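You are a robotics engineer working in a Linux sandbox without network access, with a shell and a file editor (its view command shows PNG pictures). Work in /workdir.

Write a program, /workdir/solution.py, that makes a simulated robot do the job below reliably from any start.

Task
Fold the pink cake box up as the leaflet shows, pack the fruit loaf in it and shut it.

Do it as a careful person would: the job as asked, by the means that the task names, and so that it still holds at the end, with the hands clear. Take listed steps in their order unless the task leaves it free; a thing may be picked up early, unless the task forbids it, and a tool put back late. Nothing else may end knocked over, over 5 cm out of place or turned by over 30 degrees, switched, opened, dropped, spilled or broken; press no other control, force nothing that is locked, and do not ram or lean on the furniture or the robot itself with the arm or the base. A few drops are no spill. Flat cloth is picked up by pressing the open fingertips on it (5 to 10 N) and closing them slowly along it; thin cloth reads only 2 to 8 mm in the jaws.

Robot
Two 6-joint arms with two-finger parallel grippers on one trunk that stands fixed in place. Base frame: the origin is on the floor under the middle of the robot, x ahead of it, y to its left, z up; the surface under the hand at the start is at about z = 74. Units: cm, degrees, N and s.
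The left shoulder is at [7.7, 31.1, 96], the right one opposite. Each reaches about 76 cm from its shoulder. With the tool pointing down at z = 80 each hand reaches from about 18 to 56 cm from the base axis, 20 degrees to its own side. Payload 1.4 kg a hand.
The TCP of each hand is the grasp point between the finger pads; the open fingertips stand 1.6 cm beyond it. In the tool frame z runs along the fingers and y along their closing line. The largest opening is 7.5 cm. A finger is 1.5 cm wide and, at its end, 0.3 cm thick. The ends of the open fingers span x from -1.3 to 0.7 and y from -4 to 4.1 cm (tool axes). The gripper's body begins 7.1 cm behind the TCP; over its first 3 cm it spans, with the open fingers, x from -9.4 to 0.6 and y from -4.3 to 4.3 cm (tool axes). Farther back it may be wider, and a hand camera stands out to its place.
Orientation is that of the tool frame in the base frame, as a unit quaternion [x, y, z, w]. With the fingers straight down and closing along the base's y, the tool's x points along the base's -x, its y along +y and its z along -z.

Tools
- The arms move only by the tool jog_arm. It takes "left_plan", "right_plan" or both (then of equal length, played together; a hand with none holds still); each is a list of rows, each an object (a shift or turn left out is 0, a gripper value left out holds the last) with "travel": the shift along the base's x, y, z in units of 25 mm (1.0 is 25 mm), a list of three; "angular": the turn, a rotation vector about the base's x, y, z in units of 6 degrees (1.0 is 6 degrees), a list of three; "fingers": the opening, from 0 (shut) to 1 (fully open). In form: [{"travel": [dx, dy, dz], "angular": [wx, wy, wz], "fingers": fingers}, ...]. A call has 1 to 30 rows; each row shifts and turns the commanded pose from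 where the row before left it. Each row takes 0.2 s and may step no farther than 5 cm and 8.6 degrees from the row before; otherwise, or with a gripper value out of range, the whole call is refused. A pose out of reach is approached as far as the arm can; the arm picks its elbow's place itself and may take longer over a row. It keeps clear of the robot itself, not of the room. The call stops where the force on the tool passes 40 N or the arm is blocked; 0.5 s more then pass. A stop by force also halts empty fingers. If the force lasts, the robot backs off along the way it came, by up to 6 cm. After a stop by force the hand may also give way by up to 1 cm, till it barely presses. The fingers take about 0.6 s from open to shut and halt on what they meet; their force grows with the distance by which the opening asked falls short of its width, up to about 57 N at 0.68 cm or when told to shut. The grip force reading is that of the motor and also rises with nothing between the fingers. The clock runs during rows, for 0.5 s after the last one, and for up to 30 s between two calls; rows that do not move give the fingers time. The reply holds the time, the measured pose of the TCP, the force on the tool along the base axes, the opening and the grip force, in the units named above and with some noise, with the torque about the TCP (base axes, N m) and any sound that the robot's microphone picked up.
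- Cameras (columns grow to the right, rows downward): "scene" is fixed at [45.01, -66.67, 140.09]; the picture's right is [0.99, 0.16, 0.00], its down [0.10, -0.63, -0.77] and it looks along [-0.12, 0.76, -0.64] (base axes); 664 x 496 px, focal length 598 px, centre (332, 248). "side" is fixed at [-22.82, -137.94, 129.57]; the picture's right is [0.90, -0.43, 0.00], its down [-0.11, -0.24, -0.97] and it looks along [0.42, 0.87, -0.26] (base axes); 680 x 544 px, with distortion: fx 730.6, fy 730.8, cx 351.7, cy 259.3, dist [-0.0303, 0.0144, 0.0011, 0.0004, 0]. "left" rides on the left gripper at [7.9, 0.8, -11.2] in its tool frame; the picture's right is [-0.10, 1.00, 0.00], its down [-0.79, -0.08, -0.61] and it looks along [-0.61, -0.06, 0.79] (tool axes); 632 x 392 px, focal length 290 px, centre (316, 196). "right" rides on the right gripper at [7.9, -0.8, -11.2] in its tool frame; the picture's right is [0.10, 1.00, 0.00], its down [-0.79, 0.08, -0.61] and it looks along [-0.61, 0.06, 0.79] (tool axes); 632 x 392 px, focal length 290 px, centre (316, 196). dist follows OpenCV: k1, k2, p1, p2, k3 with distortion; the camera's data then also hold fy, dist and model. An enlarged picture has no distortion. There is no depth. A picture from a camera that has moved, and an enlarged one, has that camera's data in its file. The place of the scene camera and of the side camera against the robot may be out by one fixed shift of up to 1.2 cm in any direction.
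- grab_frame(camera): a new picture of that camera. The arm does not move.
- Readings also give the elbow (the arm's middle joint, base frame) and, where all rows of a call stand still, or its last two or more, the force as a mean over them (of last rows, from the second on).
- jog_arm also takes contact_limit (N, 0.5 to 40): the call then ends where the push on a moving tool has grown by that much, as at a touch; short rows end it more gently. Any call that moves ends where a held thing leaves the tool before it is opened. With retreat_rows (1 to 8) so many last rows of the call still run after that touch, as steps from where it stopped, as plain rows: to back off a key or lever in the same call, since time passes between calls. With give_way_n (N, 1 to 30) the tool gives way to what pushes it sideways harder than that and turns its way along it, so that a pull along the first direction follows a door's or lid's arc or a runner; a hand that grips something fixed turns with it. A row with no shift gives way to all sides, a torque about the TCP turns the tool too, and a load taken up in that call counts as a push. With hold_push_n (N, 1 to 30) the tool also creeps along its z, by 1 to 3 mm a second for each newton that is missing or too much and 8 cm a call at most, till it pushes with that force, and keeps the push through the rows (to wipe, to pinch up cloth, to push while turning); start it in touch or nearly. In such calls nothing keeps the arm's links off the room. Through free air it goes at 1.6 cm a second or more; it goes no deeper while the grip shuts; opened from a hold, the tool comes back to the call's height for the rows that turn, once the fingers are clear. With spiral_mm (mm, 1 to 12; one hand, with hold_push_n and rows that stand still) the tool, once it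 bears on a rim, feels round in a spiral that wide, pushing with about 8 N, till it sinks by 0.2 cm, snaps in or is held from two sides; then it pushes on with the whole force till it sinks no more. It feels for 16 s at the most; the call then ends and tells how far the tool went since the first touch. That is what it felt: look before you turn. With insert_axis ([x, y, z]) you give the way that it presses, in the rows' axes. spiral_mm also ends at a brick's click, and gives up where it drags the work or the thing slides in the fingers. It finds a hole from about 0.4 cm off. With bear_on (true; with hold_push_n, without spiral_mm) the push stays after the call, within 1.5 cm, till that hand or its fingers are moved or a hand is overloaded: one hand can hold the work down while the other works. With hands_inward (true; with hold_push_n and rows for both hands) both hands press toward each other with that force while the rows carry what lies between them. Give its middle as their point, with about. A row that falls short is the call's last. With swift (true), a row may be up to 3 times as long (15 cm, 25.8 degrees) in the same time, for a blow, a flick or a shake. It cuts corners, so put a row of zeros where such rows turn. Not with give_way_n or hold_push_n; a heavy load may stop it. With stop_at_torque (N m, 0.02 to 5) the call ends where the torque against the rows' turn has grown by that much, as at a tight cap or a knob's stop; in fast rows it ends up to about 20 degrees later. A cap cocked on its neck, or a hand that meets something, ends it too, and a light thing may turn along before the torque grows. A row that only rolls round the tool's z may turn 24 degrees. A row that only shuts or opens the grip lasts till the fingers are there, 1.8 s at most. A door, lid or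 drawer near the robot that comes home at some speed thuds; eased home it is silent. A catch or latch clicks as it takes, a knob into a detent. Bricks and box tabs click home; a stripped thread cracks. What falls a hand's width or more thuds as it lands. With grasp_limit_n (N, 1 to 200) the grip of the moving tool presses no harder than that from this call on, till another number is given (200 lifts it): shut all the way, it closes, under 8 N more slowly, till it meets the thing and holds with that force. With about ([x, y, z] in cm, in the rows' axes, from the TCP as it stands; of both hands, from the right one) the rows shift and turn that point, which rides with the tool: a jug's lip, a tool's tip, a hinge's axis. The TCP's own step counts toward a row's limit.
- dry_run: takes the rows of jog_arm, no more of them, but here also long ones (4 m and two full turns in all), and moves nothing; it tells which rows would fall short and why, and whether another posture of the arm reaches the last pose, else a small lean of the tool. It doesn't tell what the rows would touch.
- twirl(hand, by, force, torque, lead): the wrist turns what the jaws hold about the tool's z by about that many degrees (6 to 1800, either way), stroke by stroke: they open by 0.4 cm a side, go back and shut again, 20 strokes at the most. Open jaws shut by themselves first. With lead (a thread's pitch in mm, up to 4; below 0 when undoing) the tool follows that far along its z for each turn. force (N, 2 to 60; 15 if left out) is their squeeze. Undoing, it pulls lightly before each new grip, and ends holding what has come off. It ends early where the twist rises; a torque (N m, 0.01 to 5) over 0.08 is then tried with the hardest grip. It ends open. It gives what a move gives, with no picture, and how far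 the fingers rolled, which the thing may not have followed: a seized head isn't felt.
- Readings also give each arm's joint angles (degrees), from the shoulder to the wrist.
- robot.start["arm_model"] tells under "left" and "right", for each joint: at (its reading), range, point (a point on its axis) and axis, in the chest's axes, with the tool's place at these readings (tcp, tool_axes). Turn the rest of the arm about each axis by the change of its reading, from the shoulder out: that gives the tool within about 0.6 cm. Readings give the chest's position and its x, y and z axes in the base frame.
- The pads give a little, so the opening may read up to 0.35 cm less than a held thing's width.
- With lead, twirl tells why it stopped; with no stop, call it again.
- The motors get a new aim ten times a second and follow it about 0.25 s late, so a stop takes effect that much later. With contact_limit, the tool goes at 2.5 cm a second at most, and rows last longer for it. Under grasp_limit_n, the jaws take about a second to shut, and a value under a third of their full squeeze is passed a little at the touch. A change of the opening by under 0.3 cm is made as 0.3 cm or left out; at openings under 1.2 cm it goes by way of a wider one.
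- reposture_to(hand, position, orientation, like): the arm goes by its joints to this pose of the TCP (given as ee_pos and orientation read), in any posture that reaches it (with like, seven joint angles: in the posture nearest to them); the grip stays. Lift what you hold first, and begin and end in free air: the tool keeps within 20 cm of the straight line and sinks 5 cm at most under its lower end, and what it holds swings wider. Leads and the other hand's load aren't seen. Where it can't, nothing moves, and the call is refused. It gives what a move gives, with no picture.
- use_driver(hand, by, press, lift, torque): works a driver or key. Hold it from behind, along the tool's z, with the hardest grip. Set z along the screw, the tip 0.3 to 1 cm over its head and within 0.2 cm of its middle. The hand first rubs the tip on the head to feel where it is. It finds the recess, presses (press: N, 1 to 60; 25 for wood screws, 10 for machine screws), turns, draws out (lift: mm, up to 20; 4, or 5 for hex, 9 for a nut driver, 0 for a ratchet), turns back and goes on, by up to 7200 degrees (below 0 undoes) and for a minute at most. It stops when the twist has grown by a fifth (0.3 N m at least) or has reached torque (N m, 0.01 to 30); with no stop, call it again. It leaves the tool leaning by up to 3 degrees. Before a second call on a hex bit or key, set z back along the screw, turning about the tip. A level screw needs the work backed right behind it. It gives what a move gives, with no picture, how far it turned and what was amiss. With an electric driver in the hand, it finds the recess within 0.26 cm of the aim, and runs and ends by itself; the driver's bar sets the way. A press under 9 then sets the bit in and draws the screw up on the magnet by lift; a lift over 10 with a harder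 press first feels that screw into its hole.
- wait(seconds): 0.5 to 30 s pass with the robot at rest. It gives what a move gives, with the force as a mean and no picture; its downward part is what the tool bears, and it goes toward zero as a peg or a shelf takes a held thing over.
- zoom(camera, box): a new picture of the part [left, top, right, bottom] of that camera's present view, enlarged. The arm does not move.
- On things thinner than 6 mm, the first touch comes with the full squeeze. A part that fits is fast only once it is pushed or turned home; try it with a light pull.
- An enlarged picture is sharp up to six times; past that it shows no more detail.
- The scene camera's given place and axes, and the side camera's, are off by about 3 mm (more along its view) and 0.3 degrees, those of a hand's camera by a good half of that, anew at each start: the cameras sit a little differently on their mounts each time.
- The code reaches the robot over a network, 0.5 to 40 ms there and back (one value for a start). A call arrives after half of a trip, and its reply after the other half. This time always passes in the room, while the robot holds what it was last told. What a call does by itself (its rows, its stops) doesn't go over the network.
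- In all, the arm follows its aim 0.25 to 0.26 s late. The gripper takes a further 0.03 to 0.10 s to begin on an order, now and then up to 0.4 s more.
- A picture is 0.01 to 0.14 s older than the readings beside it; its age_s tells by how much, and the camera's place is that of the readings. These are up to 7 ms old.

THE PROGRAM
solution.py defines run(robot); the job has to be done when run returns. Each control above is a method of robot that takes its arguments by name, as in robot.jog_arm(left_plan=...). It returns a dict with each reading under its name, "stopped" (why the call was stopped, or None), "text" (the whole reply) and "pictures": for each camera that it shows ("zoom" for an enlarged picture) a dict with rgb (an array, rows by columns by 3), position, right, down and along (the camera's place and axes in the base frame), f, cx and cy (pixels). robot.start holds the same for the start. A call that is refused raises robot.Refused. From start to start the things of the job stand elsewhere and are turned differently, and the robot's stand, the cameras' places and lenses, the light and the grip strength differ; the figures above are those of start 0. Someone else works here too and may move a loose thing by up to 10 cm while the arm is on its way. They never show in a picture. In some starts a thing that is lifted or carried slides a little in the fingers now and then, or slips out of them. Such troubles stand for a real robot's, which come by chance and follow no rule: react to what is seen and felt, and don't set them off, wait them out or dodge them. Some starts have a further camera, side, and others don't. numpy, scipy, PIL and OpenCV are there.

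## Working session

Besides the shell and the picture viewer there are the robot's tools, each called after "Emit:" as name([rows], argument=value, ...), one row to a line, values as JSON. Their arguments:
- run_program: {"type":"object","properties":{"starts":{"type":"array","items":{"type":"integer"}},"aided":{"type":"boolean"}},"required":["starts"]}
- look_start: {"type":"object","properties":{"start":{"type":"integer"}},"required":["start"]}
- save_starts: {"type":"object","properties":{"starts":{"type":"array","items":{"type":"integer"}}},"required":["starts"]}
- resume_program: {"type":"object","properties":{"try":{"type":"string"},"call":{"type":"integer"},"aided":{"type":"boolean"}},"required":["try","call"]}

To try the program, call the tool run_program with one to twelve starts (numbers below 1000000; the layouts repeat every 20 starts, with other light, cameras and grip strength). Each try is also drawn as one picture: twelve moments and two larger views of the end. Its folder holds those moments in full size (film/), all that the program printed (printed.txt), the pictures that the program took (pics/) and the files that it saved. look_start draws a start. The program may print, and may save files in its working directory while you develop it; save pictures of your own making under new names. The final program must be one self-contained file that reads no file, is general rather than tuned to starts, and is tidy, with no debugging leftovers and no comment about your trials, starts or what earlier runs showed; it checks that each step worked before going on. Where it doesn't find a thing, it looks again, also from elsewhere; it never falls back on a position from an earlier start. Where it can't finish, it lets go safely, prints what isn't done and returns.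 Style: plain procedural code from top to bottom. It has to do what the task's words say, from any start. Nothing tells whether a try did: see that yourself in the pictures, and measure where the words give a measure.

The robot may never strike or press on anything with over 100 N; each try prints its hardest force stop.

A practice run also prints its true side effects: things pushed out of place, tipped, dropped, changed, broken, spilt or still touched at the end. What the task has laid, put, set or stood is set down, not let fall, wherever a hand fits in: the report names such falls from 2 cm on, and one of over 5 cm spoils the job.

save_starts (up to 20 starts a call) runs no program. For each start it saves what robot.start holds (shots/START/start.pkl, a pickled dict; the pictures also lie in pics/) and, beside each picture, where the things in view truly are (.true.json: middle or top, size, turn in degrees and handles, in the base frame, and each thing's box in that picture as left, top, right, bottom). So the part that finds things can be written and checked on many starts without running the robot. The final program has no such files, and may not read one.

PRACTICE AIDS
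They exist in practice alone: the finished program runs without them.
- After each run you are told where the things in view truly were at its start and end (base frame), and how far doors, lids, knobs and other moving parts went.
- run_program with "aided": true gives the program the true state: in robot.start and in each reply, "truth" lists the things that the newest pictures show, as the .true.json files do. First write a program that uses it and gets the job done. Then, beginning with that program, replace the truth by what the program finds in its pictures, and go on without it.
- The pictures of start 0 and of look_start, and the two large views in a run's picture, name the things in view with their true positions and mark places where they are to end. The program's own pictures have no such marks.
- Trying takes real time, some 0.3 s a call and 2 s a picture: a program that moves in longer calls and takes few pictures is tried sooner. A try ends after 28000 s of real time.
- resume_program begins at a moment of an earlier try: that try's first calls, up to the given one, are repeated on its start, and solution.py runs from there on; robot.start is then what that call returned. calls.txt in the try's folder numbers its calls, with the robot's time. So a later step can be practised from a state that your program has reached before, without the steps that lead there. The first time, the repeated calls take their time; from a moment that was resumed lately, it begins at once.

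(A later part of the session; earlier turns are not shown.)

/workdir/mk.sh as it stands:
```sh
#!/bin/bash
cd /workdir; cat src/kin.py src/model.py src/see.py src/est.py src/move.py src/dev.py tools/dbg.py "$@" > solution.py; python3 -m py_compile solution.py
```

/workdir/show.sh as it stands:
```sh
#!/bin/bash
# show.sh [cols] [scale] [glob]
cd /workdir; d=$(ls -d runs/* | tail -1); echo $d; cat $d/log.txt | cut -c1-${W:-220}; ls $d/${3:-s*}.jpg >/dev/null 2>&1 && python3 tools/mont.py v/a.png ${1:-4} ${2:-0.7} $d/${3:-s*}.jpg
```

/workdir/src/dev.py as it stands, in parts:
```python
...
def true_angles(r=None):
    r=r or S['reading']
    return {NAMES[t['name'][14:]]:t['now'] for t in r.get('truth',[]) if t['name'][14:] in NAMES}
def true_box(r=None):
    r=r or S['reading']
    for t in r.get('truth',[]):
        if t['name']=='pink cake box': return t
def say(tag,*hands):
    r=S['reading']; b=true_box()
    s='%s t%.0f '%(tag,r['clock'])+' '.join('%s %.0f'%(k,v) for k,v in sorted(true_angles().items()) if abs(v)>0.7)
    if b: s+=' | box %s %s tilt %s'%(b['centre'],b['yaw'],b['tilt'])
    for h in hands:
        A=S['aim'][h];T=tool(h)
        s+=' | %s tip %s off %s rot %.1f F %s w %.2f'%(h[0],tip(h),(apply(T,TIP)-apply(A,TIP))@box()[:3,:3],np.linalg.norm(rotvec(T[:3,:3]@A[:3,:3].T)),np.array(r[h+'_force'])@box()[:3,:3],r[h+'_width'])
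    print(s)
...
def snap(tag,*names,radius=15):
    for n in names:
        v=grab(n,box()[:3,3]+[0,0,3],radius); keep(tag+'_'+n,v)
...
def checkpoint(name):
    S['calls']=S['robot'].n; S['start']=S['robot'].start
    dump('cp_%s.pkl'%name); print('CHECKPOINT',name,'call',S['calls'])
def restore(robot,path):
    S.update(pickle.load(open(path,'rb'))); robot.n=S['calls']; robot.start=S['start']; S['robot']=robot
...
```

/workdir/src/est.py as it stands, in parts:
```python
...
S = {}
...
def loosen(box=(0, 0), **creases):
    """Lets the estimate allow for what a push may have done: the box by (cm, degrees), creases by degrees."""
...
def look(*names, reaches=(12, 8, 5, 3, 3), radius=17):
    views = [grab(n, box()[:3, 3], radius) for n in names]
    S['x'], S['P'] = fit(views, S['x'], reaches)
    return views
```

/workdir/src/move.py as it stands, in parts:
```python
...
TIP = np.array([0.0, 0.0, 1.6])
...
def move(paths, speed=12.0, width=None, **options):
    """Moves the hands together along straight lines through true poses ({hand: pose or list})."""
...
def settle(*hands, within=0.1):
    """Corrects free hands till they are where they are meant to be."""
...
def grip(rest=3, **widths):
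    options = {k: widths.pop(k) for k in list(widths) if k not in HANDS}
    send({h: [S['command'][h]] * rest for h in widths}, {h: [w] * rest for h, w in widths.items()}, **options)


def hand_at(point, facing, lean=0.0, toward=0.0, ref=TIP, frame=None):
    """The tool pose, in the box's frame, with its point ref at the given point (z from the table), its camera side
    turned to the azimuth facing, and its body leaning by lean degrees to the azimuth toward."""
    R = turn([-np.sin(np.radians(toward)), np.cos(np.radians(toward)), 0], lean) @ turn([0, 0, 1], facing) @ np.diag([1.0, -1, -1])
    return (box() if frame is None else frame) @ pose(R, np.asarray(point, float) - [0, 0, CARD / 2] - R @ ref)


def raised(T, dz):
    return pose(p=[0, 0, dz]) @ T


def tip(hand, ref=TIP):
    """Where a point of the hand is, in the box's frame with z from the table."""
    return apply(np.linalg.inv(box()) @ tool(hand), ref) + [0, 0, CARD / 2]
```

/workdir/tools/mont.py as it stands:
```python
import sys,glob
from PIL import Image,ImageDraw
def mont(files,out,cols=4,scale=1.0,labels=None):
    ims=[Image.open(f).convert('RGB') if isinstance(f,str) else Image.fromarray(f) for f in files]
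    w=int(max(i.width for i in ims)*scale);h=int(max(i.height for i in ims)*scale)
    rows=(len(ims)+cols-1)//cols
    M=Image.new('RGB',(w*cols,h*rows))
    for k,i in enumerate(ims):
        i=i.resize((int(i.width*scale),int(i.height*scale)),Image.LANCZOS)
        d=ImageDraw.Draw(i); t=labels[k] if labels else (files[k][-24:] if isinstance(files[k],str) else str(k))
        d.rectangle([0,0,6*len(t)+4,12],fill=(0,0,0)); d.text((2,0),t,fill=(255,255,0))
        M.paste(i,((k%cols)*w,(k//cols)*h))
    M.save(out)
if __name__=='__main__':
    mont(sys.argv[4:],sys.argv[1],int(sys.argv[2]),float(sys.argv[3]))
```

View /workdir/start0/pics/000_scene.png

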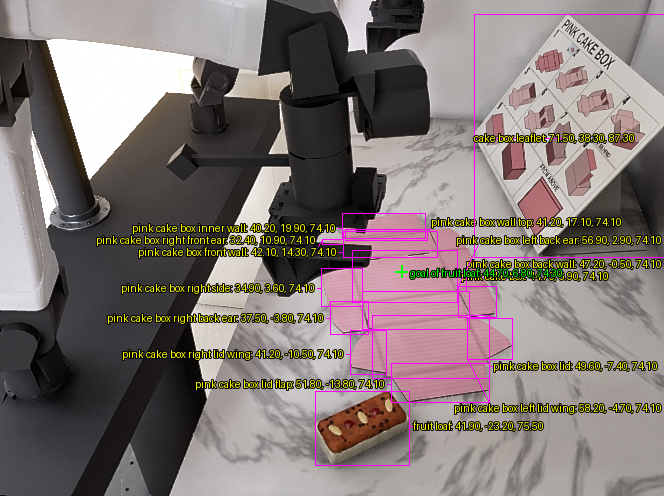

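```bash
cd /workdir; ls v runs tools; cat tools/dbg.py tools/base.py; python3 - <<'E'
import json
d=json.load(open('shots/17/pics/000_scene.true.json')) if __import__('os').path.exists('shots/17/pics/000_scene.true.json') else None
import glob
print(glob.glob('shots/17/*')+glob.glob('shots/17/pics/*'))
E
```

```text
runs:
002_start6
003_start2
004_start0
005_start7
006_start17
007_start17
008_start17
009_start17
010_start17
011_start17

tools:
base.py
dbg.py
mont.py
rect.py

v:
a.png
b.png
mean_left.png
mean_right.png
rect_raw.png
def draw(view,B,angles,scale=1.5):
    im=cv2.resize(view['pic']['rgb'],None,fx=scale,fy=scale,interpolation=cv2.INTER_CUBIC)
    hid=cv2.resize(view['hidden'].astype(np.uint8),im.shape[1::-1])>0
    im[hid,2]=np.minimum(im[hid,2].astype(int)+50,255)
    R,t,ok=match_outline(view,panel_frames(B,angles),3)
    for r,o in zip(R,ok):
        cv2.circle(im,tuple(np.round(((r[4:6]+0.5)*scale-0.5)*4).astype(int)),5,(0,255,0) if o else (0,80,255),-1,cv2.LINE_AA,2)
    return im
def truth_box(things):
    T={t['name']:t for t in things}
    b=T['pink cake box']; a=np.radians(b['yaw'])
    K={'back wall':(0,7.81),'front wall':(0,-7.81),'inner wall':(0,-13.77),'lid':(0,15.12),'lid flap':(0,21.95),'left side':(-10.31,0),'right side':(10.31,0),'left back ear':(-10.3,7.76),'right back ear':(10.3,7.76),'left front ear':(-10.3,-7.76),'right front ear':(10.3,-7.76),'left lid wing':(-9,15.35),'right lid wing':(9,15.35),'wall top':(0,-10.8)}
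    P=[(0,0)];Q=[b['centre'][:2]]
    for k,v in K.items():
        if 'pink cake box '+k in T: P.append(v);Q.append(T['pink cake box '+k]['centre'][:2])
    P=np.array(P)@[1,1j];Q=np.array(Q)@[1,1j]
    a=np.angle(((Q-Q.mean())*np.conj(P-P.mean())).sum()); c=Q.mean()-np.exp(1j*a)*P.mean()
    return box_frame(c.real,c.imag,np.degrees(a))
import sys,pickle,json,glob,time
for f in ('src/kin.py','src/model.py','src/see.py','src/est.py','src/move.py','src/dev.py','tools/dbg.py'): exec(open('/workdir/'+f).read())
sys.path.insert(0,'/workdir/tools');from mont import mont
['shots/17/start.pkl', 'shots/17/pics', 'shots/17/pics/000_scene.png', 'shots/17/pics/000_left.json', 'shots/17/pics/000_left.png', 'shots/17/pics/000_side.true.json', 'shots/17/pics/000_scene.json', 'shots/17/pics/000_scene.true.json', 'shots/17/pics/000_right.true.json', 'shots/17/pics/000_right.png', 'shots/17/pics/000_left.true.json', 'shots/17/pics/000_side.json', 'shots/17/pics/000_right.json', 'shots/17/pics/000_side.png']
```

```bash
cd /workdir; ls runs/002_start6 runs/003_start2 runs/011_start17 pics | head -80; python3 - <<'E'
import json
d=json.load(open('shots/17/pics/000_scene.true.json'))
print(json.dumps(d)[:3500])
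E
```

```text
pics:

runs/002_start6:
calls.txt
film
film.png
pics
printed.txt
solution.py

runs/003_start2:
calls.txt
film
film.png
pics
printed.txt
solution.py

runs/011_start17:
calls.txt
film
film.png
log.txt
moves.pkl
pics
printed.txt
s01_up_right.jpg
s02_up_side.jpg
solution.py
{"time_s": 0.0, "things": [{"name": "pink cake box", "centre": [37.4, 1.9, 74.1], "size": [15.3, 10.3, 0.3], "yaw": -100.0, "tilt": 0, "foot_top_z": [74.0, 74.3], "box": [297, 280, 403, 372]}, {"name": "fruit loaf", "centre": [40.1, -21.6, 75.5], "size": [11.0, 5.1, 3.0], "yaw": -105.0, "tilt": 0, "foot_top_z": [74.0, 77.0], "box": [446, 348, 496, 405]}, {"name": "pink cake box inside", "top": [37.5, 1.9, 74.3], "size": [12.6, 6.6], "yaw": -100.0}, {"name": "pink cake box right side", "centre": [35.6, -8.2, 74.1], "moves": "turns", "axis": [-0.98, 0.18, 0.0], "pivot": [36.0, -5.6, 74.1], "now": -0.0, "shut_open": [90.0, 0.0], "box": [362, 334, 426, 392]}, {"name": "pink cake box right back ear", "centre": [43.2, -9.6, 74.1], "handles": [[45.5, -9.6, 74.1]], "moves": "turns", "axis": [-0.18, -0.98, 0.0], "pivot": [40.3, -9.1, 74.1], "now": 0.0, "shut_open": [90.0, 0.0], "box": [404, 314, 443, 353]}, {"name": "pink cake box right front ear", "centre": [27.9, -6.8, 74.1], "handles": [[25.8, -6.0, 74.1]], "moves": "turns", "axis": [0.18, 0.98, 0.0], "pivot": [30.8, -7.4, 74.1], "now": -0.0, "shut_open": [90.0, 0.0], "box": [337, 372, 385, 413]}, {"name": "pink cake box right lid wing", "centre": [50.9, -9.6, 74.1], "handles": [[51.9, -11.7, 74.1]], "moves": "turns", "axis": [-0.98, 0.18, 0.0], "pivot": [51.0, -7.8, 74.1], "now": 0.0, "shut_open": [90.0, 0.0], "box": [424, 284, 466, 314]}, {"name": "cake box leaflet", "centre": [65.9, 44.6, 87.3], "size": [42.0, 19.3, 26.5], "yaw": -92.0, "tilt":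 0, "foot_top_z": [74.0, 100.5], "box": [166, 0, 365, 205]}, {"name": "pink cake box back wall", "centre": [45.1, 0.5, 74.1], "moves": "turns", "axis": [-0.18, -0.98, 0.0], "pivot": [42.5, 1.0, 74.1], "now": -0.0, "shut_open": [90.0, 0.0], "box": [340, 264, 423, 333]}, {"name": "pink cake box front wall", "centre": [29.7, 3.3, 74.1], "moves": "turns", "axis": [0.18, 0.98, 0.0], "pivot": [32.3, 2.8, 74.1], "now": -0.0, "shut_open": [90.0, 0.0], "box": [273, 314, 361, 394]}, {"name": "pink cake box lid", "centre": [52.3, -0.7, 74.1], "moves": "turns", "axis": [-0.18, -0.98, 0.0], "pivot": [47.7, 0.1, 74.1], "now": -0.0, "shut_open": [90.0, 0.0], "box": [361, 238, 455, 312]}, {"name": "pink cake box wall top", "centre": [26.7, 3.8, 74.1], "moves": "turns", "axis": [0.18, 0.98, 0.0], "pivot": [27.1, 3.8, 74.1], "now": -0.0, "shut_open": [90.0, 0.0], "box": [273, 334, 336, 395]}, {"name": "pink cake box inner wall", "centre": [23.8, 4.4, 74.1], "handles": [[22.0, 4.7, 74.1]], "moves": "turns", "axis": [0.18, 0.98, 0.0], "pivot": [26.4, 3.9, 74.1], "now": -0.0, "shut_open": [90.0, 0.0], "box": [250, 336, 333, 416]}, {"name": "pink cake box lid flap", "centre": [59.0, -1.9, 74.1], "handles": [[60.5, -2.2, 74.1]], "moves": "turns", "axis": [-0.18, -0.98, 0.0], "pivot": [56.8, -1.6, 74.1], "now": -0.0, "shut_open": [90.0, 0.0], "box": [397, 230, 462, 280]}, {"name": "pink cake box left front ear", "centre": [31.6, 13.4, 74.1], "handles": [[29.1, 12.8, 74.1]], "moves": "turns", "axis": [0.18, 0.98, 0.0], "pivot": [34.5, 13.0, 74.1], "now": -0.0, "shut_open": [90.0, 0.0], "box": [257, 296, 297, 333]}, {"name": "pink cake box left side", "centre": [39.2, 12.1, 74.1], "moves": "turns", "axis": [0.98, -0.18, 0.0], "pivot": [38.7, 9.5, 74.1], "now": -0.0, "shut_open": [90.0, 0.0], "box":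 [278, 264, 338, 313]}]}
```

View /workdir/v/b.png

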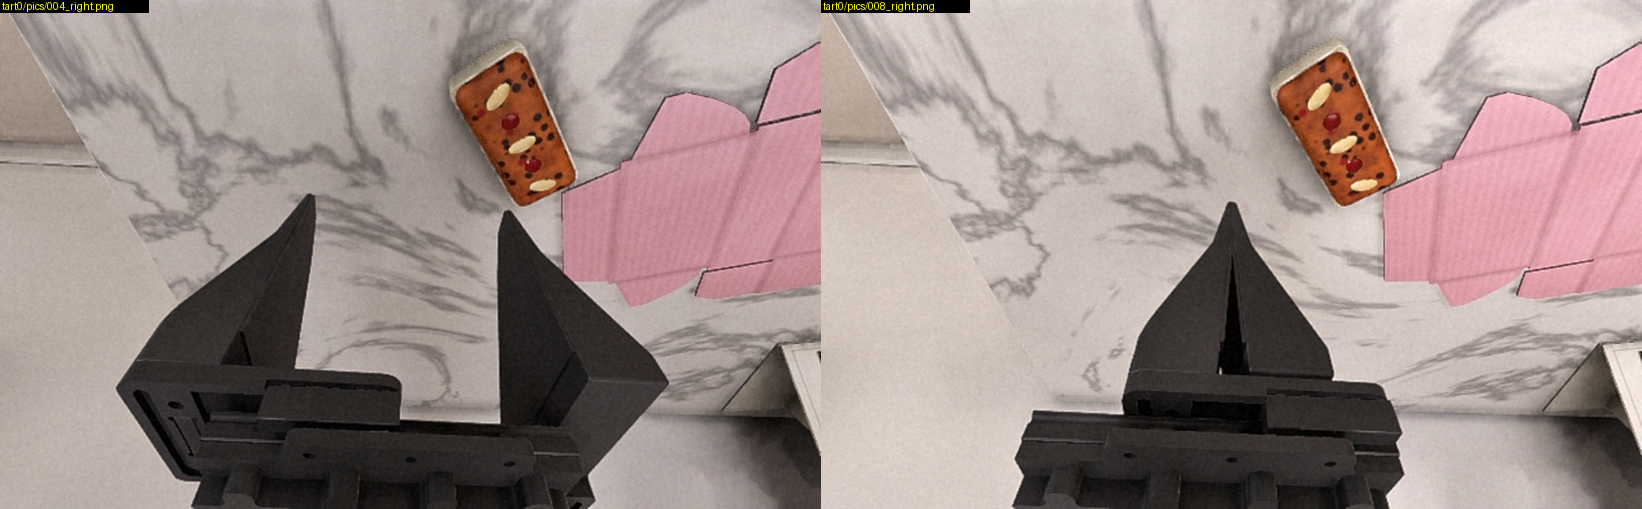

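```bash
cd /workdir; ls runs/002_start6/pics runs/003_start2/pics; cat runs/002_start6/solution.py | head -30
```

```text
runs/002_start6/pics:
000_left.json
000_left.png
000_right.json
000_right.png
000_scene.json
000_scene.png
000_side.json
000_side.png
001_zoom.json
001_zoom.png
002_zoom.json
002_zoom.png
003_zoom.json
003_zoom.png
004_zoom.json
004_zoom.png
005_zoom.json
005_zoom.png

runs/003_start2/pics:
000_left.json
000_left.png
000_right.json
000_right.png
000_scene.json
000_scene.png
000_side.json
000_side.png
004_scene.json
004_scene.png
005_zoom.json
005_zoom.png
006_zoom.json
006_zoom.png
007_zoom.json
007_zoom.png
def run(robot):
    r=robot.zoom(camera='scene',box=[0,150,300,420])
    r=robot.zoom(camera='scene',box=[0,200,140,320])
    r=robot.zoom(camera='scene',box=[110,160,250,290])
    r=robot.zoom(camera='scene',box=[0,290,150,410])
    r=robot.zoom(camera='scene',box=[120,250,280,380])
    print(r['text']); print({k:v for k,v in r['pictures']['zoom'].items() if k!='rgb'}, r['pictures']['zoom']['rgb'].shape)
```

View /workdir/runs/002_start6/pics/001_zoom.png

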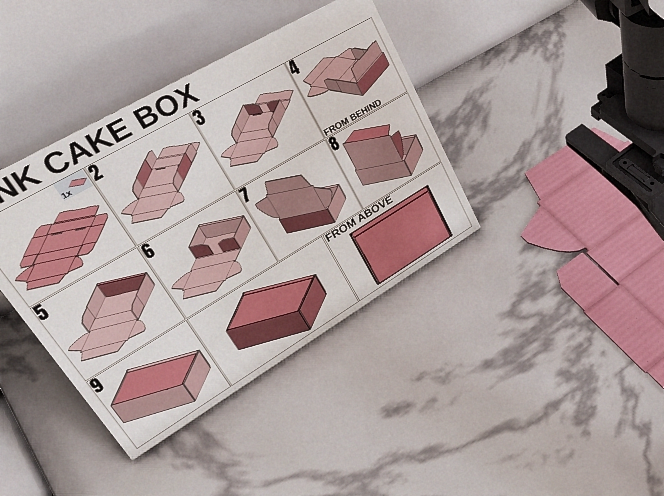

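```bash
cd /workdir; cat > src/exp2.py <<'E'
def main(robot):
    restore(robot,'/workdir/runs/007_start17/cp_a.pkl')
    move({'left':[raised(S['aim']['left'],5),hand_at([-14,0,8],-90,15,180)],'right':[raised(S['aim']['right'],2)]*2},free=True,width={'right':7.5})
    def rep(t):
        r=S['reading'];w=r['right_width']
        print(t,'A',tip('right',TIP+[0,w/2,0]),'B',tip('right',TIP+[0,-w/2,0]),'ang',true_angles()['sideR'],'F',r['right_force'],r['right_torque'],'w',w,r['right_gripper_force'],true_box()['centre'])
    w=7.4
    P=lambda z,lean,w=7.4,x=6.1: hand_at([x,0,z],-90,lean,0,TIP+[0,w/2,0])
    move({'right':P(1.5,2)},free=True); settle('right'); rep('hover')
    move({'right':P(-1.8,2)},speed=3); rep('down')
    grip(right=0,grasp_limit_n=5,rest=6); rep('shut')
    w=S['reading']['right_width']
    a=tip('right',TIP+[0,w/2,0])
    S['width']['right']=0
    for lean in (-3,-8,-15,-22,-30):
        move({'right':P(-1.8,lean,w,a[0])},speed=6); rep(lean)
    snap('up','right','side')
    grip(right=7.5,grasp_limit_n=200); rep('open')
    move({'right':raised(S['aim']['right'],6)}); rep('away')
    S['reading']=robot.wait(seconds=5); rep('wait')
E
./mk.sh src/exp2.py
```

```text
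(no output)
```

Emit:
resume_program(try="007_start17", call=9, aided=true)

```text
start 17: the program ran to its end; ended at 30 s after 10 calls; force stops 0; side effects: cake box is still touched; picture: runs/012_start17/film.png
truly, at the start (base frame, cm): pink cake box middle [37.4, 1.9, 74.1], turned -100.0 degrees; fruit loaf middle [40.1, -21.6, 75.5], turned -105.0 degrees; pink cake box inside top [37.5, 1.9, 74.3], turned -100.0 degrees; pink cake box right side middle [35.6, -8.2, 74.1], turned to -0.0 degrees (shut 90.0, open 0.0); pink cake box right back ear middle [43.2, -9.6, 74.1], turned to 0.0 degrees (shut 90.0, open 0.0); pink cake box right front ear middle [27.9, -6.8, 74.1], turned to -0.0 degrees (shut 90.0, open 0.0); pink cake box right lid wing middle [50.9, -9.6, 74.1], turned to 0.0 degrees (shut 90.0, open 0.0); cake box leaflet middle [65.9, 44.6, 87.3], turned -92.0 degrees; pink cake box back wall middle [45.1, 0.5, 74.1], turned to -0.0 degrees (shut 90.0, open 0.0); pink cake box front wall middle [29.7, 3.3, 74.1], turned to -0.0 degrees (shut 90.0, open 0.0); pink cake box lid middle [52.3, -0.7, 74.1], turned to -0.0 degrees (shut 90.0, open 0.0); pink cake box wall top middle [26.7, 3.8, 74.1], turned to -0.0 degrees (shut 90.0, open 0.0); pink cake box inner wall middle [23.8, 4.4, 74.1], turned to -0.0 degrees (shut 90.0, open 0.0); pink cake box lid flap middle [59.0, -1.9, 74.1], turned to -0.0 degrees (shut 90.0, open 0.0); pink cake box left front ear middle [31.6, 13.4, 74.1], turned to -0.0 degrees (shut 90.0, open 0.0); pink cake box left side middle [39.2, 12.1, 74.1], turned to -0.0 degrees (shut 90.0, open 0.0)
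truly, at the end (base frame, cm): pink cake box middle [37.4, 0.9, 74.1], turned -100.0 degrees; fruit loaf middle [40.1, -21.6, 75.5], turned -105.0 degrees; pink cake box inside top [37.5, 0.9, 74.3], turned -100.0 degrees; pink cake box right side middle [35.7, -9.3, 74.2], turned to 0.0 degrees (shut 90.0, open 0.0); pink cake box right front ear middle [28.0, -8.0, 74.2], turned to 0.0 degrees (shut 90.0, open 0.0); pink cake box right back ear middle [43.3, -10.6, 74.2], turned to 0.0 degrees (shut 90.0, open 0.0); pink cake box front wall middle [29.6, 2.2, 74.2], turned to 0.0 degrees (shut 90.0, open 0.0); pink cake box back wall middle [45.1, -0.4, 74.1], turned to 0.0 degrees (shut 90.0, open 0.0); pink cake box left side middle [39.1, 11.1, 74.2], turned to 0.0 degrees (shut 90.0, open 0.0); pink cake box wall top middle [26.7, 2.7, 74.2], turned to 0.0 degrees (shut 90.0, open 0.0); pink cake box left back ear middle [46.7, 9.8, 74.2], turned to 0.0 degrees (shut 90.0, open 0.0); pink cake box left front ear middle [31.4, 12.3, 74.2], turned to 0.0 degrees (shut 90.0, open 0.0); pink cake box inner wall middle [23.8, 3.2, 74.2], turned to 0.0 degrees (shut 90.0, open 0.0); pink cake box right lid wing middle [51.0, -10.5, 74.2], turned to 0.0 degrees (shut 90.0, open 0.0); pink cake box lid middle [52.3, -1.6, 74.1], turned to -0.0 degrees (shut 90.0, open 0.0); pink cake box left lid wing middle [54.0, 7.2, 74.1], turned to 0.0 degrees (shut 90.0, open 0.0)
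truly, parts that move: pink cake box right side turns from 90 (shut) to 0 (open) degrees: -0 at the start, -0 to -0 on the way, 0 at the end; pink cake box right back ear turns from 90 (shut) to 0 (open) degrees: 0 at the start, 0 to 0 on the way, 0 at the end; pink cake box right front ear turns from 90 (shut) to 0 (open) degrees: -0 at the start, -0 to -0 on the way, 0 at the end; pink cake box right lid wing turns from 90 (shut) to 0 (open) degrees: 0 at the start, 0 to 0 on the way, 0 at the end; pink cake box back wall turns from 90 (shut) to 0 (open) degrees: -0 at the start, -0 to -0 on the way, 0 at the end; pink cake box front wall turns from 90 (shut) to 0 (open) degrees: -0 at the start, -0 to -0 on the way, 0 at the end; pink cake box lid turns from 90 (shut) to 0 (open) degrees: -0 at the start, -0 to -0 on the way, -0 at the end; pink cake box wall top turns from 90 (shut) to 0 (open) degrees: -0 at the start, -0 to -0 on the way, 0 at the end
```

```bash
cd /workdir; ./show.sh 2 1
```

```text
runs/012_start17
hover A [6.15 0.04 1.5 ] B [13.63 -0.02  1.29] ang 0.0 F [-4.6, -2.1, 1.1] [0.04, -0.04, 0.07] w 7.49 0.1 [37.4, 1.9, 74.2]
down A [ 6.33 -0.23  0.22] B [13.78 -0.32  0.02] ang 0.0 F [-1.1, -2.4, 14.9] [0.42, -0.15, 0.01] w 7.46 0.0 [37.4, 1.9, 74.1]
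shut A [ 6.4  -0.21  0.22] B [13.61 -0.3  -0.01] ang 0.0 F [-2.3, -1.9, 17.0] [0.02, -0.23, 0.02] w 7.22 3.9 [37.4, 1.9, 74.1]
-3 A [ 6.73 -0.19  0.27] B [11.11 -0.2   0.32] ang 0.0 F [-3.6, -1.6, 10.4] [0.27, -0.06, 0.08] w 4.38 0.2 [37.4, 1.5, 74.1]
-8 A [ 7.46 -0.    0.34] B [ 9.18 -0.01  0.48] ang 0.0 F [-1.1, 0.6, 8.5] [0.17, 0.05, 0.04] w 1.73 1.0 [37.4, 1.1, 74.1]
-15 A [8.12 0.17 0.42] B [8.12 0.17 0.42] ang 0.0 F [-2.6, -0.4, 8.0] [0.18, -0.04, 0.02] w 0.0 0.8 [37.4, 0.9, 74.1]
-22 A [8.14 0.23 0.49] B [8.14 0.23 0.49] ang 0.0 F [-4.6, -3.9, 4.7] [0.14, -0.04, 0.04] w 0.0 0.5 [37.4, 0.9, 74.1]
Traceback (most recent call last):
  File "solution.py", line 672, in run
    try: main(Counted(robot))
         ~~~~^^^^^^^^^^^^^^^^
  File "solution.py", line 709, in main
    move({'right':P(-1.8,lean,w,a[0])},speed=6); rep(lean)
    ~~~~^^^^^^^^^^^^^^^^^^^^^^^^^^^^^^^^^^^^^^^
  File "solution.py", line 563, in move
    raise Failed('the %s hand does not reach %s' % (h, p[k + 1][:3, 3].round(1)))
<run_path>.Failed: the right hand does not reach [35.9 -6.6 75.4]
```

```bash
cd /workdir; cat > src/exp2.py <<'E'
def main(robot):
    restore(robot,'/workdir/runs/007_start17/cp_a.pkl')
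    move({'left':[raised(S['aim']['left'],5),hand_at([-14,0,8],-90,15,180)],'right':[raised(S['aim']['right'],2)]*2},free=True,width={'right':7.5})
    def rep(t):
        r=S['reading'];w=r['right_width']
        print(t,'A',tip('right',TIP+[0,w/2,0]),'B',tip('right',TIP+[0,-w/2,0]),'ang',true_angles()['sideR'],'F',r['right_force'],r['right_torque'],'w',w,r['right_gripper_force'],true_box()['centre'])
    P=lambda z,lean,w=7.4,x=6.0: hand_at([x,0,z],-90,lean,0,TIP+[0,w/2,0])
    for lim,l0,zz in ((9,1,-2.5),(12,2,-2.5),(6,0,-2.5)):
        print('---',lim,l0,zz)
        move({'right':P(1.5,l0)},free=True); settle('right')
        move({'right':P(zz,l0)},speed=3); rep('down')
        grip(right=0,grasp_limit_n=lim,rest=8); rep('shut')
        w=S['reading']['right_width']
        if w>5:
            a=tip('right',TIP+[0,w/2,0])
            for lean in (-4,-10,-17,-24):
                move({'right':P(zz,lean,w,a[0]-0.2)},speed=6); rep(lean)
                if S['reading']['right_width']<5: break
        ok=true_angles()['sideR']>10
        if ok: snap('up','right','side')
        grip(right=7.5,grasp_limit_n=200); rep('open')
        move({'right':raised(S['aim']['right'],9)}); rep('away')
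        loosen((1,3)); look('right','left')
        if true_angles()['sideR']>3: break
    S['reading']=robot.wait(seconds=5); rep('wait')
E
./mk.sh src/exp2.py
```

```text
(no output)
```

Emit:
resume_program(try="007_start17", call=9, aided=true)

```text
start 17: the program ran to its end; ended at 31 s after 11 calls; force stops 0; side effects: cake box is still touched; picture: runs/013_start17/film.png
truly, at the start (base frame, cm): pink cake box middle [37.4, 1.9, 74.1], turned -100.0 degrees; fruit loaf middle [40.1, -21.6, 75.5], turned -105.0 degrees; pink cake box inside top [37.5, 1.9, 74.3], turned -100.0 degrees; pink cake box right side middle [35.6, -8.2, 74.1], turned to -0.0 degrees (shut 90.0, open 0.0); pink cake box right back ear middle [43.2, -9.6, 74.1], turned to 0.0 degrees (shut 90.0, open 0.0); pink cake box right front ear middle [27.9, -6.8, 74.1], turned to -0.0 degrees (shut 90.0, open 0.0); pink cake box right lid wing middle [50.9, -9.6, 74.1], turned to 0.0 degrees (shut 90.0, open 0.0); cake box leaflet middle [65.9, 44.6, 87.3], turned -92.0 degrees; pink cake box back wall middle [45.1, 0.5, 74.1], turned to -0.0 degrees (shut 90.0, open 0.0); pink cake box front wall middle [29.7, 3.3, 74.1], turned to -0.0 degrees (shut 90.0, open 0.0); pink cake box lid middle [52.3, -0.7, 74.1], turned to -0.0 degrees (shut 90.0, open 0.0); pink cake box wall top middle [26.7, 3.8, 74.1], turned to -0.0 degrees (shut 90.0, open 0.0); pink cake box inner wall middle [23.8, 4.4, 74.1], turned to -0.0 degrees (shut 90.0, open 0.0); pink cake box lid flap middle [59.0, -1.9, 74.1], turned to -0.0 degrees (shut 90.0, open 0.0); pink cake box left front ear middle [31.6, 13.4, 74.1], turned to -0.0 degrees (shut 90.0, open 0.0); pink cake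 box left side middle [39.2, 12.1, 74.1], turned to -0.0 degrees (shut 90.0, open 0.0)
truly, at the end (base frame, cm): pink cake box middle [37.3, 1.7, 74.1], turned -100.0 degrees; fruit loaf middle [40.1, -21.6, 75.5], turned -105.0 degrees; pink cake box inside top [37.5, 1.7, 74.3], turned -100.0 degrees; pink cake box right side middle [35.6, -8.4, 74.5], turned to 7.9 degrees (shut 90.0, open 0.0); pink cake box right front ear middle [28.0, -7.1, 74.5], turned to 0.0 degrees (shut 90.0, open 0.0); pink cake box right back ear middle [43.2, -9.7, 74.5], turned to 0.0 degrees (shut 90.0, open 0.0); pink cake box left side middle [39.1, 11.9, 74.2], turned to 0.0 degrees (shut 90.0, open 0.0); pink cake box left back ear middle [46.7, 10.6, 74.2], turned to 0.0 degrees (shut 90.0, open 0.0); pink cake box front wall middle [29.6, 3.1, 74.2], turned to 0.0 degrees (shut 90.0, open 0.0); pink cake box back wall middle [45.1, 0.4, 74.2], turned to 0.0 degrees (shut 90.0, open 0.0); pink cake box left front ear middle [31.5, 13.2, 74.2], turned to 0.0 degrees (shut 90.0, open 0.0); pink cake box wall top middle [26.7, 3.6, 74.2], turned to -0.0 degrees (shut 90.0, open 0.0); pink cake box right lid wing middle [51.0, -9.8, 74.2], turned to 0.0 degrees (shut 90.0, open 0.0); pink cake box inner wall middle [23.8, 4.1, 74.2], turned to 0.0 degrees (shut 90.0, open 0.0); pink cake box lid middle [52.3, -0.8, 74.2], turned to -0.0 degrees (shut 90.0, open 0.0); pink cake box left lid wing middle [54.0, 8.0, 74.2], turned to -0.0 degrees (shut 90.0, open 0.0)
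truly, parts that move: pink cake box right side turns from 90 (shut) to 0 (open) degrees: -0 at the start, -0 to 21.4 on the way, 7.9 at the end; pink cake box right back ear turns from 90 (shut) to 0 (open) degrees: 0 at the start, 0 to 0 on the way, 0 at the end; pink cake box right front ear turns from 90 (shut) to 0 (open) degrees: -0 at the start, -0 to -0 on the way, 0 at the end; pink cake box right lid wing turns from 90 (shut) to 0 (open) degrees: 0 at the start, 0 to 0 on the way, 0 at the end; pink cake box back wall turns from 90 (shut) to 0 (open) degrees: -0 at the start, -0 to -0 on the way, 0 at the end; pink cake box front wall turns from 90 (shut) to 0 (open) degrees: -0 at the start, -0 to -0 on the way, 0 at the end; pink cake box lid turns from 90 (shut) to 0 (open) degrees: -0 at the start, -0 to -0 on the way, -0 at the end; pink cake box wall top turns from 90 (shut) to 0 (open) degrees: -0 at the start, -0 to -0 on the way, -0 at the end
```

```bash
cd /workdir; ./show.sh 2 1
```

```text
runs/013_start17
--- 9 1 -2.5
down A [ 6.08 -0.29  0.22] B [13.53 -0.27  0.01] ang 0.0 F [-3.9, -4.3, 19.2] [0.52, -0.24, -0.09] w 7.46 0.1 [37.4, 1.9, 74.1]
shut A [ 7.27 -0.31  0.22] B [13.09 -0.25  0.08] ang 0.9 F [-3.0, -4.3, 20.4] [0.55, -0.3, -0.02] w 5.82 11.8 [37.4, 1.8, 74.1]
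-4 A [ 7.26 -0.32  0.31] B [13.06 -0.25  0.65] ang 6.4 F [-4.6, -6.9, 14.4] [0.6, -0.14, 0.05] w 5.81 11.7 [37.3, 1.8, 74.1]
-10 A [ 7.25 -0.28  0.34] B [12.95 -0.22  1.31] ang 13.5 F [-3.7, -6.0, 14.0] [0.64, -0.14, 0.0] w 5.78 8.9 [37.3, 1.8, 74.1]
-17 A [ 7.27 -0.26  0.41] B [12.75 -0.18  2.08] ang 21.4 F [-4.7, -5.4, 11.8] [0.57, -0.14, -0.03] w 5.73 6.5 [37.3, 1.8, 74.1]
-24 A [ 7.83 -0.18  0.5 ] B [11.5  -0.12  2.17] ang 7.9 F [-1.8, -2.1, 9.5] [0.17, -0.02, 0.02] w 4.03 0.2 [37.3, 1.7, 74.1]
open A [ 7.71 -0.22  0.47] B [14.3  -0.04  3.92] ang 7.9 F [0.0, -2.3, 13.5] [0.4, -0.22, -0.04] w 7.44 0.1 [37.3, 1.7, 74.1]
Traceback (most recent call last):
  File "solution.py", line 672, in run
    try: main(Counted(robot))
         ~~~~^^^^^^^^^^^^^^^^
  File "solution.py", line 715, in main
    move({'right':raised(S['aim']['right'],9)}); rep('away')
    ~~~~^^^^^^^^^^^^^^^^^^^^^^^^^^^^^^^^^^^^^^^
  File "solution.py", line 563, in move
    raise Failed('the %s hand does not reach %s' % (h, p[k + 1][:3, 3].round(1)))
<run_path>.Failed: the right hand does not reach [35.8 -7.  83.1]
```

```bash
cd /workdir
cat > src/exp2.py <<'E'
def main(robot):
    restore(robot,'/workdir/runs/007_start17/cp_a.pkl')
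    h='left'
    P=lambda z,lean,w=7.4,x=5.8: hand_at([x,0,z],-90,lean,0,TIP+[0,w/2,0])
    move({'left':[raised(S['aim']['left'],3)]*2,'right':[raised(S['aim']['right'],2),hand_at([22,0,4],-90,45,0)]},free=True,width={'left':7.5})
    def rep(t):
        r=S['reading'];w=r[h+'_width']
        print(t,'A',tip(h,TIP+[0,w/2,0]),'B',tip(h,TIP+[0,-w/2,0]),'ang',true_angles().get('sideR'),'F',r[h+'_force'],'w',w,r[h+'_gripper_force'],true_box()['centre'])
    lim,l0,zz=9,0,-2.5
    move({h:P(2,l0)},free=True); settle(h); look('left','right'); move({h:P(1.5,l0)},free=True); rep('hover')
    move({h:P(zz,l0)},speed=3); rep('down')
    grip(left=0,grasp_limit_n=lim,rest=8); rep('shut')
    w=S['reading'][h+'_width']
    a=tip(h,TIP+[0,w/2,0])
    for lean in (-10,-17,-24,-30):
        move({h:P(zz,lean,w,a[0]-0.2)},speed=6); rep(lean)
        if S['reading'][h+'_width']<5: break
    snap('up','right','side')
    grip(left=7.5,grasp_limit_n=200); rep('open')
    move({h:[raised(S['aim'][h],6),hand_at([-2,0,3],-90,20,180)]},width={h:[7.5,0]}); rep('away')
    move({h:hand_at([-2,0,-1.2],-90,20,180)},speed=4)
    checkpoint('b')
    Q=lambda x,z,lean=45: hand_at([x,0,z],-90,lean,0)
    move({'right':Q(15,0.5)},free=True); settle('right'); move({'right':Q(12,0.5)},speed=4); say('under','right')
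    for a in (45,70,90,105,120,135,150):
        arc=[Q(7.65+4*np.cos(np.radians(b)),0.14+4*np.sin(np.radians(b))) for b in np.linspace(15,a,a//15+1)]
        move({'right':arc},speed=6); say('a%d'%a,'right')
        if a in (90,150): snap('a%d'%a,'right','side')
        move({'right':arc[::-1]},speed=10); say('back')
        if a in (90,120,150):
            S['reading']=robot.wait(seconds=20); say('wait')
    snap('end','right','side')
E
./mk.sh src/exp2.py
```

```text
(no output)
```

Emit:
resume_program(try="007_start17", call=9, aided=true)

```text
start 17: the program ran to its end; ended at 134 s after 43 calls; force stops 0; side effects: cake box is still touched; picture: runs/014_start17/film.png
truly, at the start (base frame, cm): pink cake box middle [37.4, 1.9, 74.1], turned -100.0 degrees; fruit loaf middle [40.1, -21.6, 75.5], turned -105.0 degrees; pink cake box inside top [37.5, 1.9, 74.3], turned -100.0 degrees; pink cake box right side middle [35.6, -8.2, 74.1], turned to -0.0 degrees (shut 90.0, open 0.0); pink cake box right back ear middle [43.2, -9.6, 74.1], turned to 0.0 degrees (shut 90.0, open 0.0); pink cake box right front ear middle [27.9, -6.8, 74.1], turned to -0.0 degrees (shut 90.0, open 0.0); pink cake box right lid wing middle [50.9, -9.6, 74.1], turned to 0.0 degrees (shut 90.0, open 0.0); cake box leaflet middle [65.9, 44.6, 87.3], turned -92.0 degrees; pink cake box back wall middle [45.1, 0.5, 74.1], turned to -0.0 degrees (shut 90.0, open 0.0); pink cake box front wall middle [29.7, 3.3, 74.1], turned to -0.0 degrees (shut 90.0, open 0.0); pink cake box lid middle [52.3, -0.7, 74.1], turned to -0.0 degrees (shut 90.0, open 0.0); pink cake box wall top middle [26.7, 3.8, 74.1], turned to -0.0 degrees (shut 90.0, open 0.0);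 pink cake box inner wall middle [23.8, 4.4, 74.1], turned to -0.0 degrees (shut 90.0, open 0.0); pink cake box lid flap middle [59.0, -1.9, 74.1], turned to -0.0 degrees (shut 90.0, open 0.0); pink cake box left front ear middle [31.6, 13.4, 74.1], turned to -0.0 degrees (shut 90.0, open 0.0); pink cake box left side middle [39.2, 12.1, 74.1], turned to -0.0 degrees (shut 90.0, open 0.0)
truly, at the end (base frame, cm): pink cake box middle [37.7, 1.7, 74.1], turned -100.0 degrees; fruit loaf middle [40.1, -21.6, 75.5], turned -105.0 degrees; pink cake box inside top [37.9, 1.6, 74.3], turned -100.0 degrees; pink cake box right side middle [35.9, -8.5, 74.2], turned to 0.0 degrees (shut 90.0, open 0.0); pink cake box left side middle [39.5, 11.8, 74.2], turned to 0.2 degrees (shut 90.0, open 0.0); pink cake box right front ear middle [28.2, -7.1, 74.2], turned to 0.0 degrees (shut 90.0, open 0.0); pink cake box front wall middle [30.0, 3.1, 74.2], turned to 0.0 degrees (shut 90.0, open 0.0); pink cake box back wall middle [45.4, 0.3, 74.1], turned to 0.0 degrees (shut 90.0, open 0.0); pink cake box right back ear middle [43.5, -9.8, 74.2], turned to 0.0 degrees (shut 90.0, open 0.0); pink cake box left front ear middle [31.9, 13.2, 74.2], turned to 0.1 degrees (shut 90.0, open 0.0); pink cake box wall top middle [27.1, 3.6, 74.2], turned to -0.0 degrees (shut 90.0, open 0.0); pink cake box left back ear middle [47.2, 10.4, 74.2], turned to 0.0 degrees (shut 90.0, open 0.0); pink cake box inner wall middle [24.2, 4.1, 74.2], turned to -0.0 degrees (shut 90.0, open 0.0); pink cake box lid middle [52.6, -1.0, 74.1], turned to -0.0 degrees (shut 90.0, open 0.0); pink cake box right lid wing middle [51.2, -9.9, 74.2], turned to 0.0 degrees (shut 90.0, open 0.0); pink cake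 box left lid wing middle [54.4, 7.8, 74.2], turned to 0.0 degrees (shut 90.0, open 0.0)
truly, parts that move: pink cake box right side turns from 90 (shut) to 0 (open) degrees: -0 at the start, -0 to -0 on the way, 0 at the end; pink cake box right back ear turns from 90 (shut) to 0 (open) degrees: 0 at the start, 0 to 0 on the way, 0 at the end; pink cake box right front ear turns from 90 (shut) to 0 (open) degrees: -0 at the start, -0 to -0 on the way, 0 at the end; pink cake box right lid wing turns from 90 (shut) to 0 (open) degrees: 0 at the start, 0 to 0 on the way, 0 at the end; pink cake box back wall turns from 90 (shut) to 0 (open) degrees: -0 at the start, -0 to -0 on the way, 0 at the end; pink cake box front wall turns from 90 (shut) to 0 (open) degrees: -0 at the start, -0 to 0.1 on the way, 0 at the end; pink cake box lid turns from 90 (shut) to 0 (open) degrees: -0 at the start, -0 to -0 on the way, -0 at the end; pink cake box wall top turns from 90 (shut) to 0 (open) degrees: -0 at the start, -0 to -0 on the way, -0 at the end
```

```bash
cd /workdir; ./show.sh 4 0.6
```

```text
runs/014_start17
hover A [ 5.44 -0.51  0.73] B [12.91 -0.54  0.66] ang 0.0 F [1.4, -2.5, 1.8] w 7.47 0.1 [37.6, 2.6, 74.2]
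down A [ 5.6  -0.43 -0.05] B [13.07 -0.45 -0.11] ang 0.0 F [-2.7, 2.7, 12.2] w 7.47 0.1 [37.6, 2.6, 74.1]
shut A [ 5.68 -0.39 -0.01] B [12.75 -0.41 -0.11] ang 0.0 F [0.4, -0.7, 14.0] w 7.07 7.5 [37.6, 2.5, 74.1]
-10 A [ 5.88 -0.32  0.13] B [11.52 -0.26  1.1 ] ang 0.0 F [3.5, -2.5, 7.2] w 5.73 0.1 [37.6, 2.3, 74.1]
-17 A [ 6.48 -0.31  0.15] B [10.24 -0.25  1.28] ang 0.0 F [1.6, -1.0, 3.9] w 3.92 0.3 [37.5, 2.0, 74.1]
open A [6.4  0.08 0.07] B [13.41  0.08  2.72] ang 0.0 F [-1.4, 0.2, 4.3] w 7.49 0.1 [37.7, 1.8, 74.1]
away A [-2.32  0.02  2.62] B [-2.32  0.02  2.62] ang 0.0 F [4.1, -2.1, -2.1] w 0.0 41.9 [37.7, 1.8, 74.2]
CHECKPOINT b call 26
under t40  | box [37.7, 1.8, 74.1] -100.0 tilt 0 | r tip [11.75  0.25  0.58] off [-0.25  0.25  0.08] rot 0.5 F [ 2.2  -2.65  2.3 ] w 0.00
a45 t42  | box [37.7, 1.8, 74.1] -100.0 tilt 0 | r tip [10.18  0.39  3.28] off [-0.3   0.39  0.31] rot 0.8 F [ 0.82 -0.06 -3.2 ] w 0.00
back t43  | box [37.7, 1.8, 74.1] -100.0 tilt 0
a70 t45  | box [37.7, 1.8, 74.1] -100.0 tilt 0 | r tip [8.81 0.33 4.25] off [-0.21  0.33  0.35] rot 0.8 F [ 1.53 -0.03 -3.3 ] w 0.00
back t47  | box [37.7, 1.8, 74.1] -100.0 tilt 0
a90 t49  | box [37.7, 1.8, 74.1] -100.0 tilt 0 | r tip [7.34 0.16 4.34] off [-0.31  0.16  0.2 ] rot 0.9 F [ 1.93 -1.69  2.  ] w 0.00
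back t51  | box [37.7, 1.8, 74.1] -100.0 tilt 0
wait t72  | box [37.7, 1.7, 74.1] -100.0 tilt 0
a105 t74  | box [37.7, 1.7, 74.1] -100.0 tilt 0 | r tip [6.37 0.2  4.27] off [-0.25  0.2   0.27] rot 0.7 F [ 3.26 -2.87  2.3 ] w 0.00
back t76  | box [37.7, 1.7, 74.1] -100.0 tilt 0
a120 t79  | box [37.7, 1.7, 74.1] -100.0 tilt 0 | r tip [5.42 0.13 3.87] off [-0.23  0.13  0.26] rot 0.6 F [ 3.04 -2.81  2.6 ] w 0.00
back t81  | box [37.7, 1.7, 74.1] -100.0 tilt 0
wait t102  | box [37.7, 1.7, 74.1] -100.0 tilt 0
a135 t104  | box [37.7, 1.7, 74.1] -100.0 tilt 0 | r tip [4.63 0.12 3.17] off [-0.19  0.12  0.21] rot 0.6 F [ 3.45 -2.84  2.8 ] w 0.00
back t107  | box [37.7, 1.7, 74.1] -100.0 tilt 0
a150 t110  | box [37.7, 1.7, 74.1] -100.0 tilt 0 | r tip [4.09 0.13 2.45] off [-0.1   0.13  0.31] rot 0.4 F [ 3.17 -2.38  2.9 ] w 0.00
back t113  | box [37.7, 1.7, 74.1] -100.0 tilt 0
wait t134  | box [37.7, 1.7, 74.1] -100.0 tilt 0
```

```bash
cd /workdir; python3 - <<'E'
s=open('src/exp2.py').read()
s=s.replace("lim,l0,zz=9,0,-2.5","lim,l0,zz=8,2.5,-3.0")
s=s.replace("settle(h); look('left','right')","settle(h); loosen((1,2)); look('left','right')")
s=s.replace("""    grip(left=0,grasp_limit_n=lim,rest=8); rep('shut')
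""","""    S['width'][h]=0
    for lean in (1.5,0.5,-0.5,-1.5,-2.5,-3.5):
        move({h:P(zz,lean)},width={h:0},grasp_limit_n=lim); rep(lean)
""")
s=s.replace("    checkpoint('b')\n","    checkpoint('b')\n    if true_angles()['sideR']<4: return\n")
open('src/exp2.py','w').write(s)
E
./mk.sh src/exp2.py
```

```text
(no output)
```

Emit:
resume_program(try="007_start17", call=9, aided=true)

```text
start 17: the program ran to its end; ended at 34 s after 21 calls; force stops 0; side effects: cake box is still touched; picture: runs/015_start17/film.png
truly, at the start (base frame, cm): pink cake box middle [37.4, 1.9, 74.1], turned -100.0 degrees; fruit loaf middle [40.1, -21.6, 75.5], turned -105.0 degrees; pink cake box inside top [37.5, 1.9, 74.3], turned -100.0 degrees; pink cake box right side middle [35.6, -8.2, 74.1], turned to -0.0 degrees (shut 90.0, open 0.0); pink cake box right back ear middle [43.2, -9.6, 74.1], turned to 0.0 degrees (shut 90.0, open 0.0); pink cake box right front ear middle [27.9, -6.8, 74.1], turned to -0.0 degrees (shut 90.0, open 0.0); pink cake box right lid wing middle [50.9, -9.6, 74.1], turned to 0.0 degrees (shut 90.0, open 0.0); cake box leaflet middle [65.9, 44.6, 87.3], turned -92.0 degrees; pink cake box back wall middle [45.1, 0.5, 74.1], turned to -0.0 degrees (shut 90.0, open 0.0); pink cake box front wall middle [29.7, 3.3, 74.1], turned to -0.0 degrees (shut 90.0, open 0.0); pink cake box lid middle [52.3, -0.7, 74.1], turned to -0.0 degrees (shut 90.0, open 0.0); pink cake box wall top middle [26.7, 3.8, 74.1], turned to -0.0 degrees (shut 90.0, open 0.0); pink cake box inner wall middle [23.8, 4.4, 74.1], turned to -0.0 degrees (shut 90.0, open 0.0); pink cake box lid flap middle [59.0, -1.9, 74.1], turned to -0.0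 degrees (shut 90.0, open 0.0); pink cake box left front ear middle [31.6, 13.4, 74.1], turned to -0.0 degrees (shut 90.0, open 0.0); pink cake box left side middle [39.2, 12.1, 74.1], turned to -0.0 degrees (shut 90.0, open 0.0)
truly, at the end (base frame, cm): pink cake box middle [37.7, 2.3, 74.1], turned -100.0 degrees; fruit loaf middle [40.1, -21.6, 75.5], turned -105.0 degrees; pink cake box inside top [37.9, 2.3, 74.3], turned -100.0 degrees; pink cake box left side middle [39.5, 12.5, 74.2], turned to 0.0 degrees (shut 90.0, open 0.0); pink cake box front wall middle [30.0, 3.7, 74.2], turned to 0.0 degrees (shut 90.0, open 0.0); pink cake box back wall middle [45.4, 0.9, 74.1], turned to -0.0 degrees (shut 90.0, open 0.0); pink cake box left front ear middle [31.9, 13.8, 74.2], turned to 0.0 degrees (shut 90.0, open 0.0); pink cake box left back ear middle [47.2, 11.1, 74.2], turned to 0.0 degrees (shut 90.0, open 0.0); pink cake box wall top middle [27.1, 4.2, 74.2], turned to -0.0 degrees (shut 90.0, open 0.0); pink cake box right side middle [36.0, -7.9, 74.2], turned to 0.7 degrees (shut 90.0, open 0.0); pink cake box inner wall middle [24.2, 4.7, 74.2], turned to 0.0 degrees (shut 90.0, open 0.0); pink cake box right front ear middle [28.3, -6.5, 74.2], turned to 0.1 degrees (shut 90.0, open 0.0); pink cake box right back ear middle [43.6, -9.2, 74.2], turned to 0.0 degrees (shut 90.0, open 0.0); pink cake box lid middle [52.6, -0.3, 74.2], turned to 0.0 degrees (shut 90.0, open 0.0); pink cake box left lid wing middle [54.4, 8.5, 74.2], turned to 0.0 degrees (shut 90.0, open 0.0); pink cake box right lid wing middle [51.3, -9.2, 74.2], turned to 0.0 degrees (shut 90.0, open 0.0)
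truly, parts that move: pink cake box right side turns from 90 (shut) to 0 (open) degrees: -0 at the start, -0 to 4.1 on the way, 0.7 at the end; pink cake box right back ear turns from 90 (shut) to 0 (open) degrees: 0 at the start, 0 to 0 on the way, 0 at the end; pink cake box right front ear turns from 90 (shut) to 0 (open) degrees: -0 at the start, -0 to 0.1 on the way, 0.1 at the end; pink cake box right lid wing turns from 90 (shut) to 0 (open) degrees: 0 at the start, 0 to 0 on the way, 0 at the end; pink cake box back wall turns from 90 (shut) to 0 (open) degrees: -0 at the start, -0 to -0 on the way, -0 at the end; pink cake box front wall turns from 90 (shut) to 0 (open) degrees: -0 at the start, -0 to -0 on the way, 0 at the end; pink cake box lid turns from 90 (shut) to 0 (open) degrees: -0 at the start, -0 to -0 on the way, 0 at the end; pink cake box wall top turns from 90 (shut) to 0 (open) degrees: -0 at the start, -0 to -0 on the way, -0 at the end
```

```bash
cd /workdir; ./show.sh 4 0.6
```

```text
runs/015_start17
hover A [ 5.65 -0.2   1.13] B [13.11 -0.17  0.78] ang 0.0 F [6.1, -7.5, -0.7] w 7.47 0.1 [37.6, 2.6, 74.2]
down A [ 5.73 -0.   -0.18] B [13.19 -0.03 -0.49] ang 0.0 F [-1.5, -0.4, 13.9] w 7.46 0.0 [37.6, 2.6, 74.1]
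1.5 A [ 6.13  0.03 -0.  ] B [12.89  0.01 -0.21] ang 0.7 F [3.5, -5.3, 8.7] w 6.77 5.5 [37.6, 2.5, 74.1]
0.5 A [6.14 0.03 0.01] B [12.89  0.01 -0.14] ang 1.3 F [4.9, -6.0, 8.6] w 6.75 5.7 [37.6, 2.5, 74.1]
-0.5 A [6.13 0.05 0.01] B [12.88  0.03  0.  ] ang 2.9 F [3.9, -5.1, 8.6] w 6.75 4.8 [37.6, 2.5, 74.1]
-1.5 A [6.13 0.04 0.01] B [12.88  0.01  0.12] ang 4.1 F [4.1, -5.5, 9.1] w 6.75 5.6 [37.6, 2.5, 74.1]
-2.5 A [7.1  0.19 0.02] B [12.18  0.17  0.3 ] ang 0.7 F [-0.5, 0.1, 6.6] w 5.09 0.3 [37.7, 2.6, 74.1]
-3.5 A [7.46 0.21 0.04] B [11.06  0.2   0.27] ang 0.7 F [4.4, -3.8, 9.8] w 3.6 1.0 [37.7, 2.4, 74.1]
-10 A [7.97 0.13 0.08] B [9.76 0.14 0.41] ang 0.7 F [3.9, -0.7, 9.4] w 1.82 0.5 [37.6, 2.1, 74.1]
open A [7.65 0.38 0.02] B [14.83  0.32  2.09] ang 0.7 F [-0.7, -2.3, 8.7] w 7.47 0.1 [37.6, 2.1, 74.1]
away A [-2.28  0.14  2.73] B [-2.28  0.14  2.73] ang 0.7 F [5.5, -2.5, -1.7] w 0.0 43.0 [37.7, 2.3, 74.2]
CHECKPOINT b call 30
```

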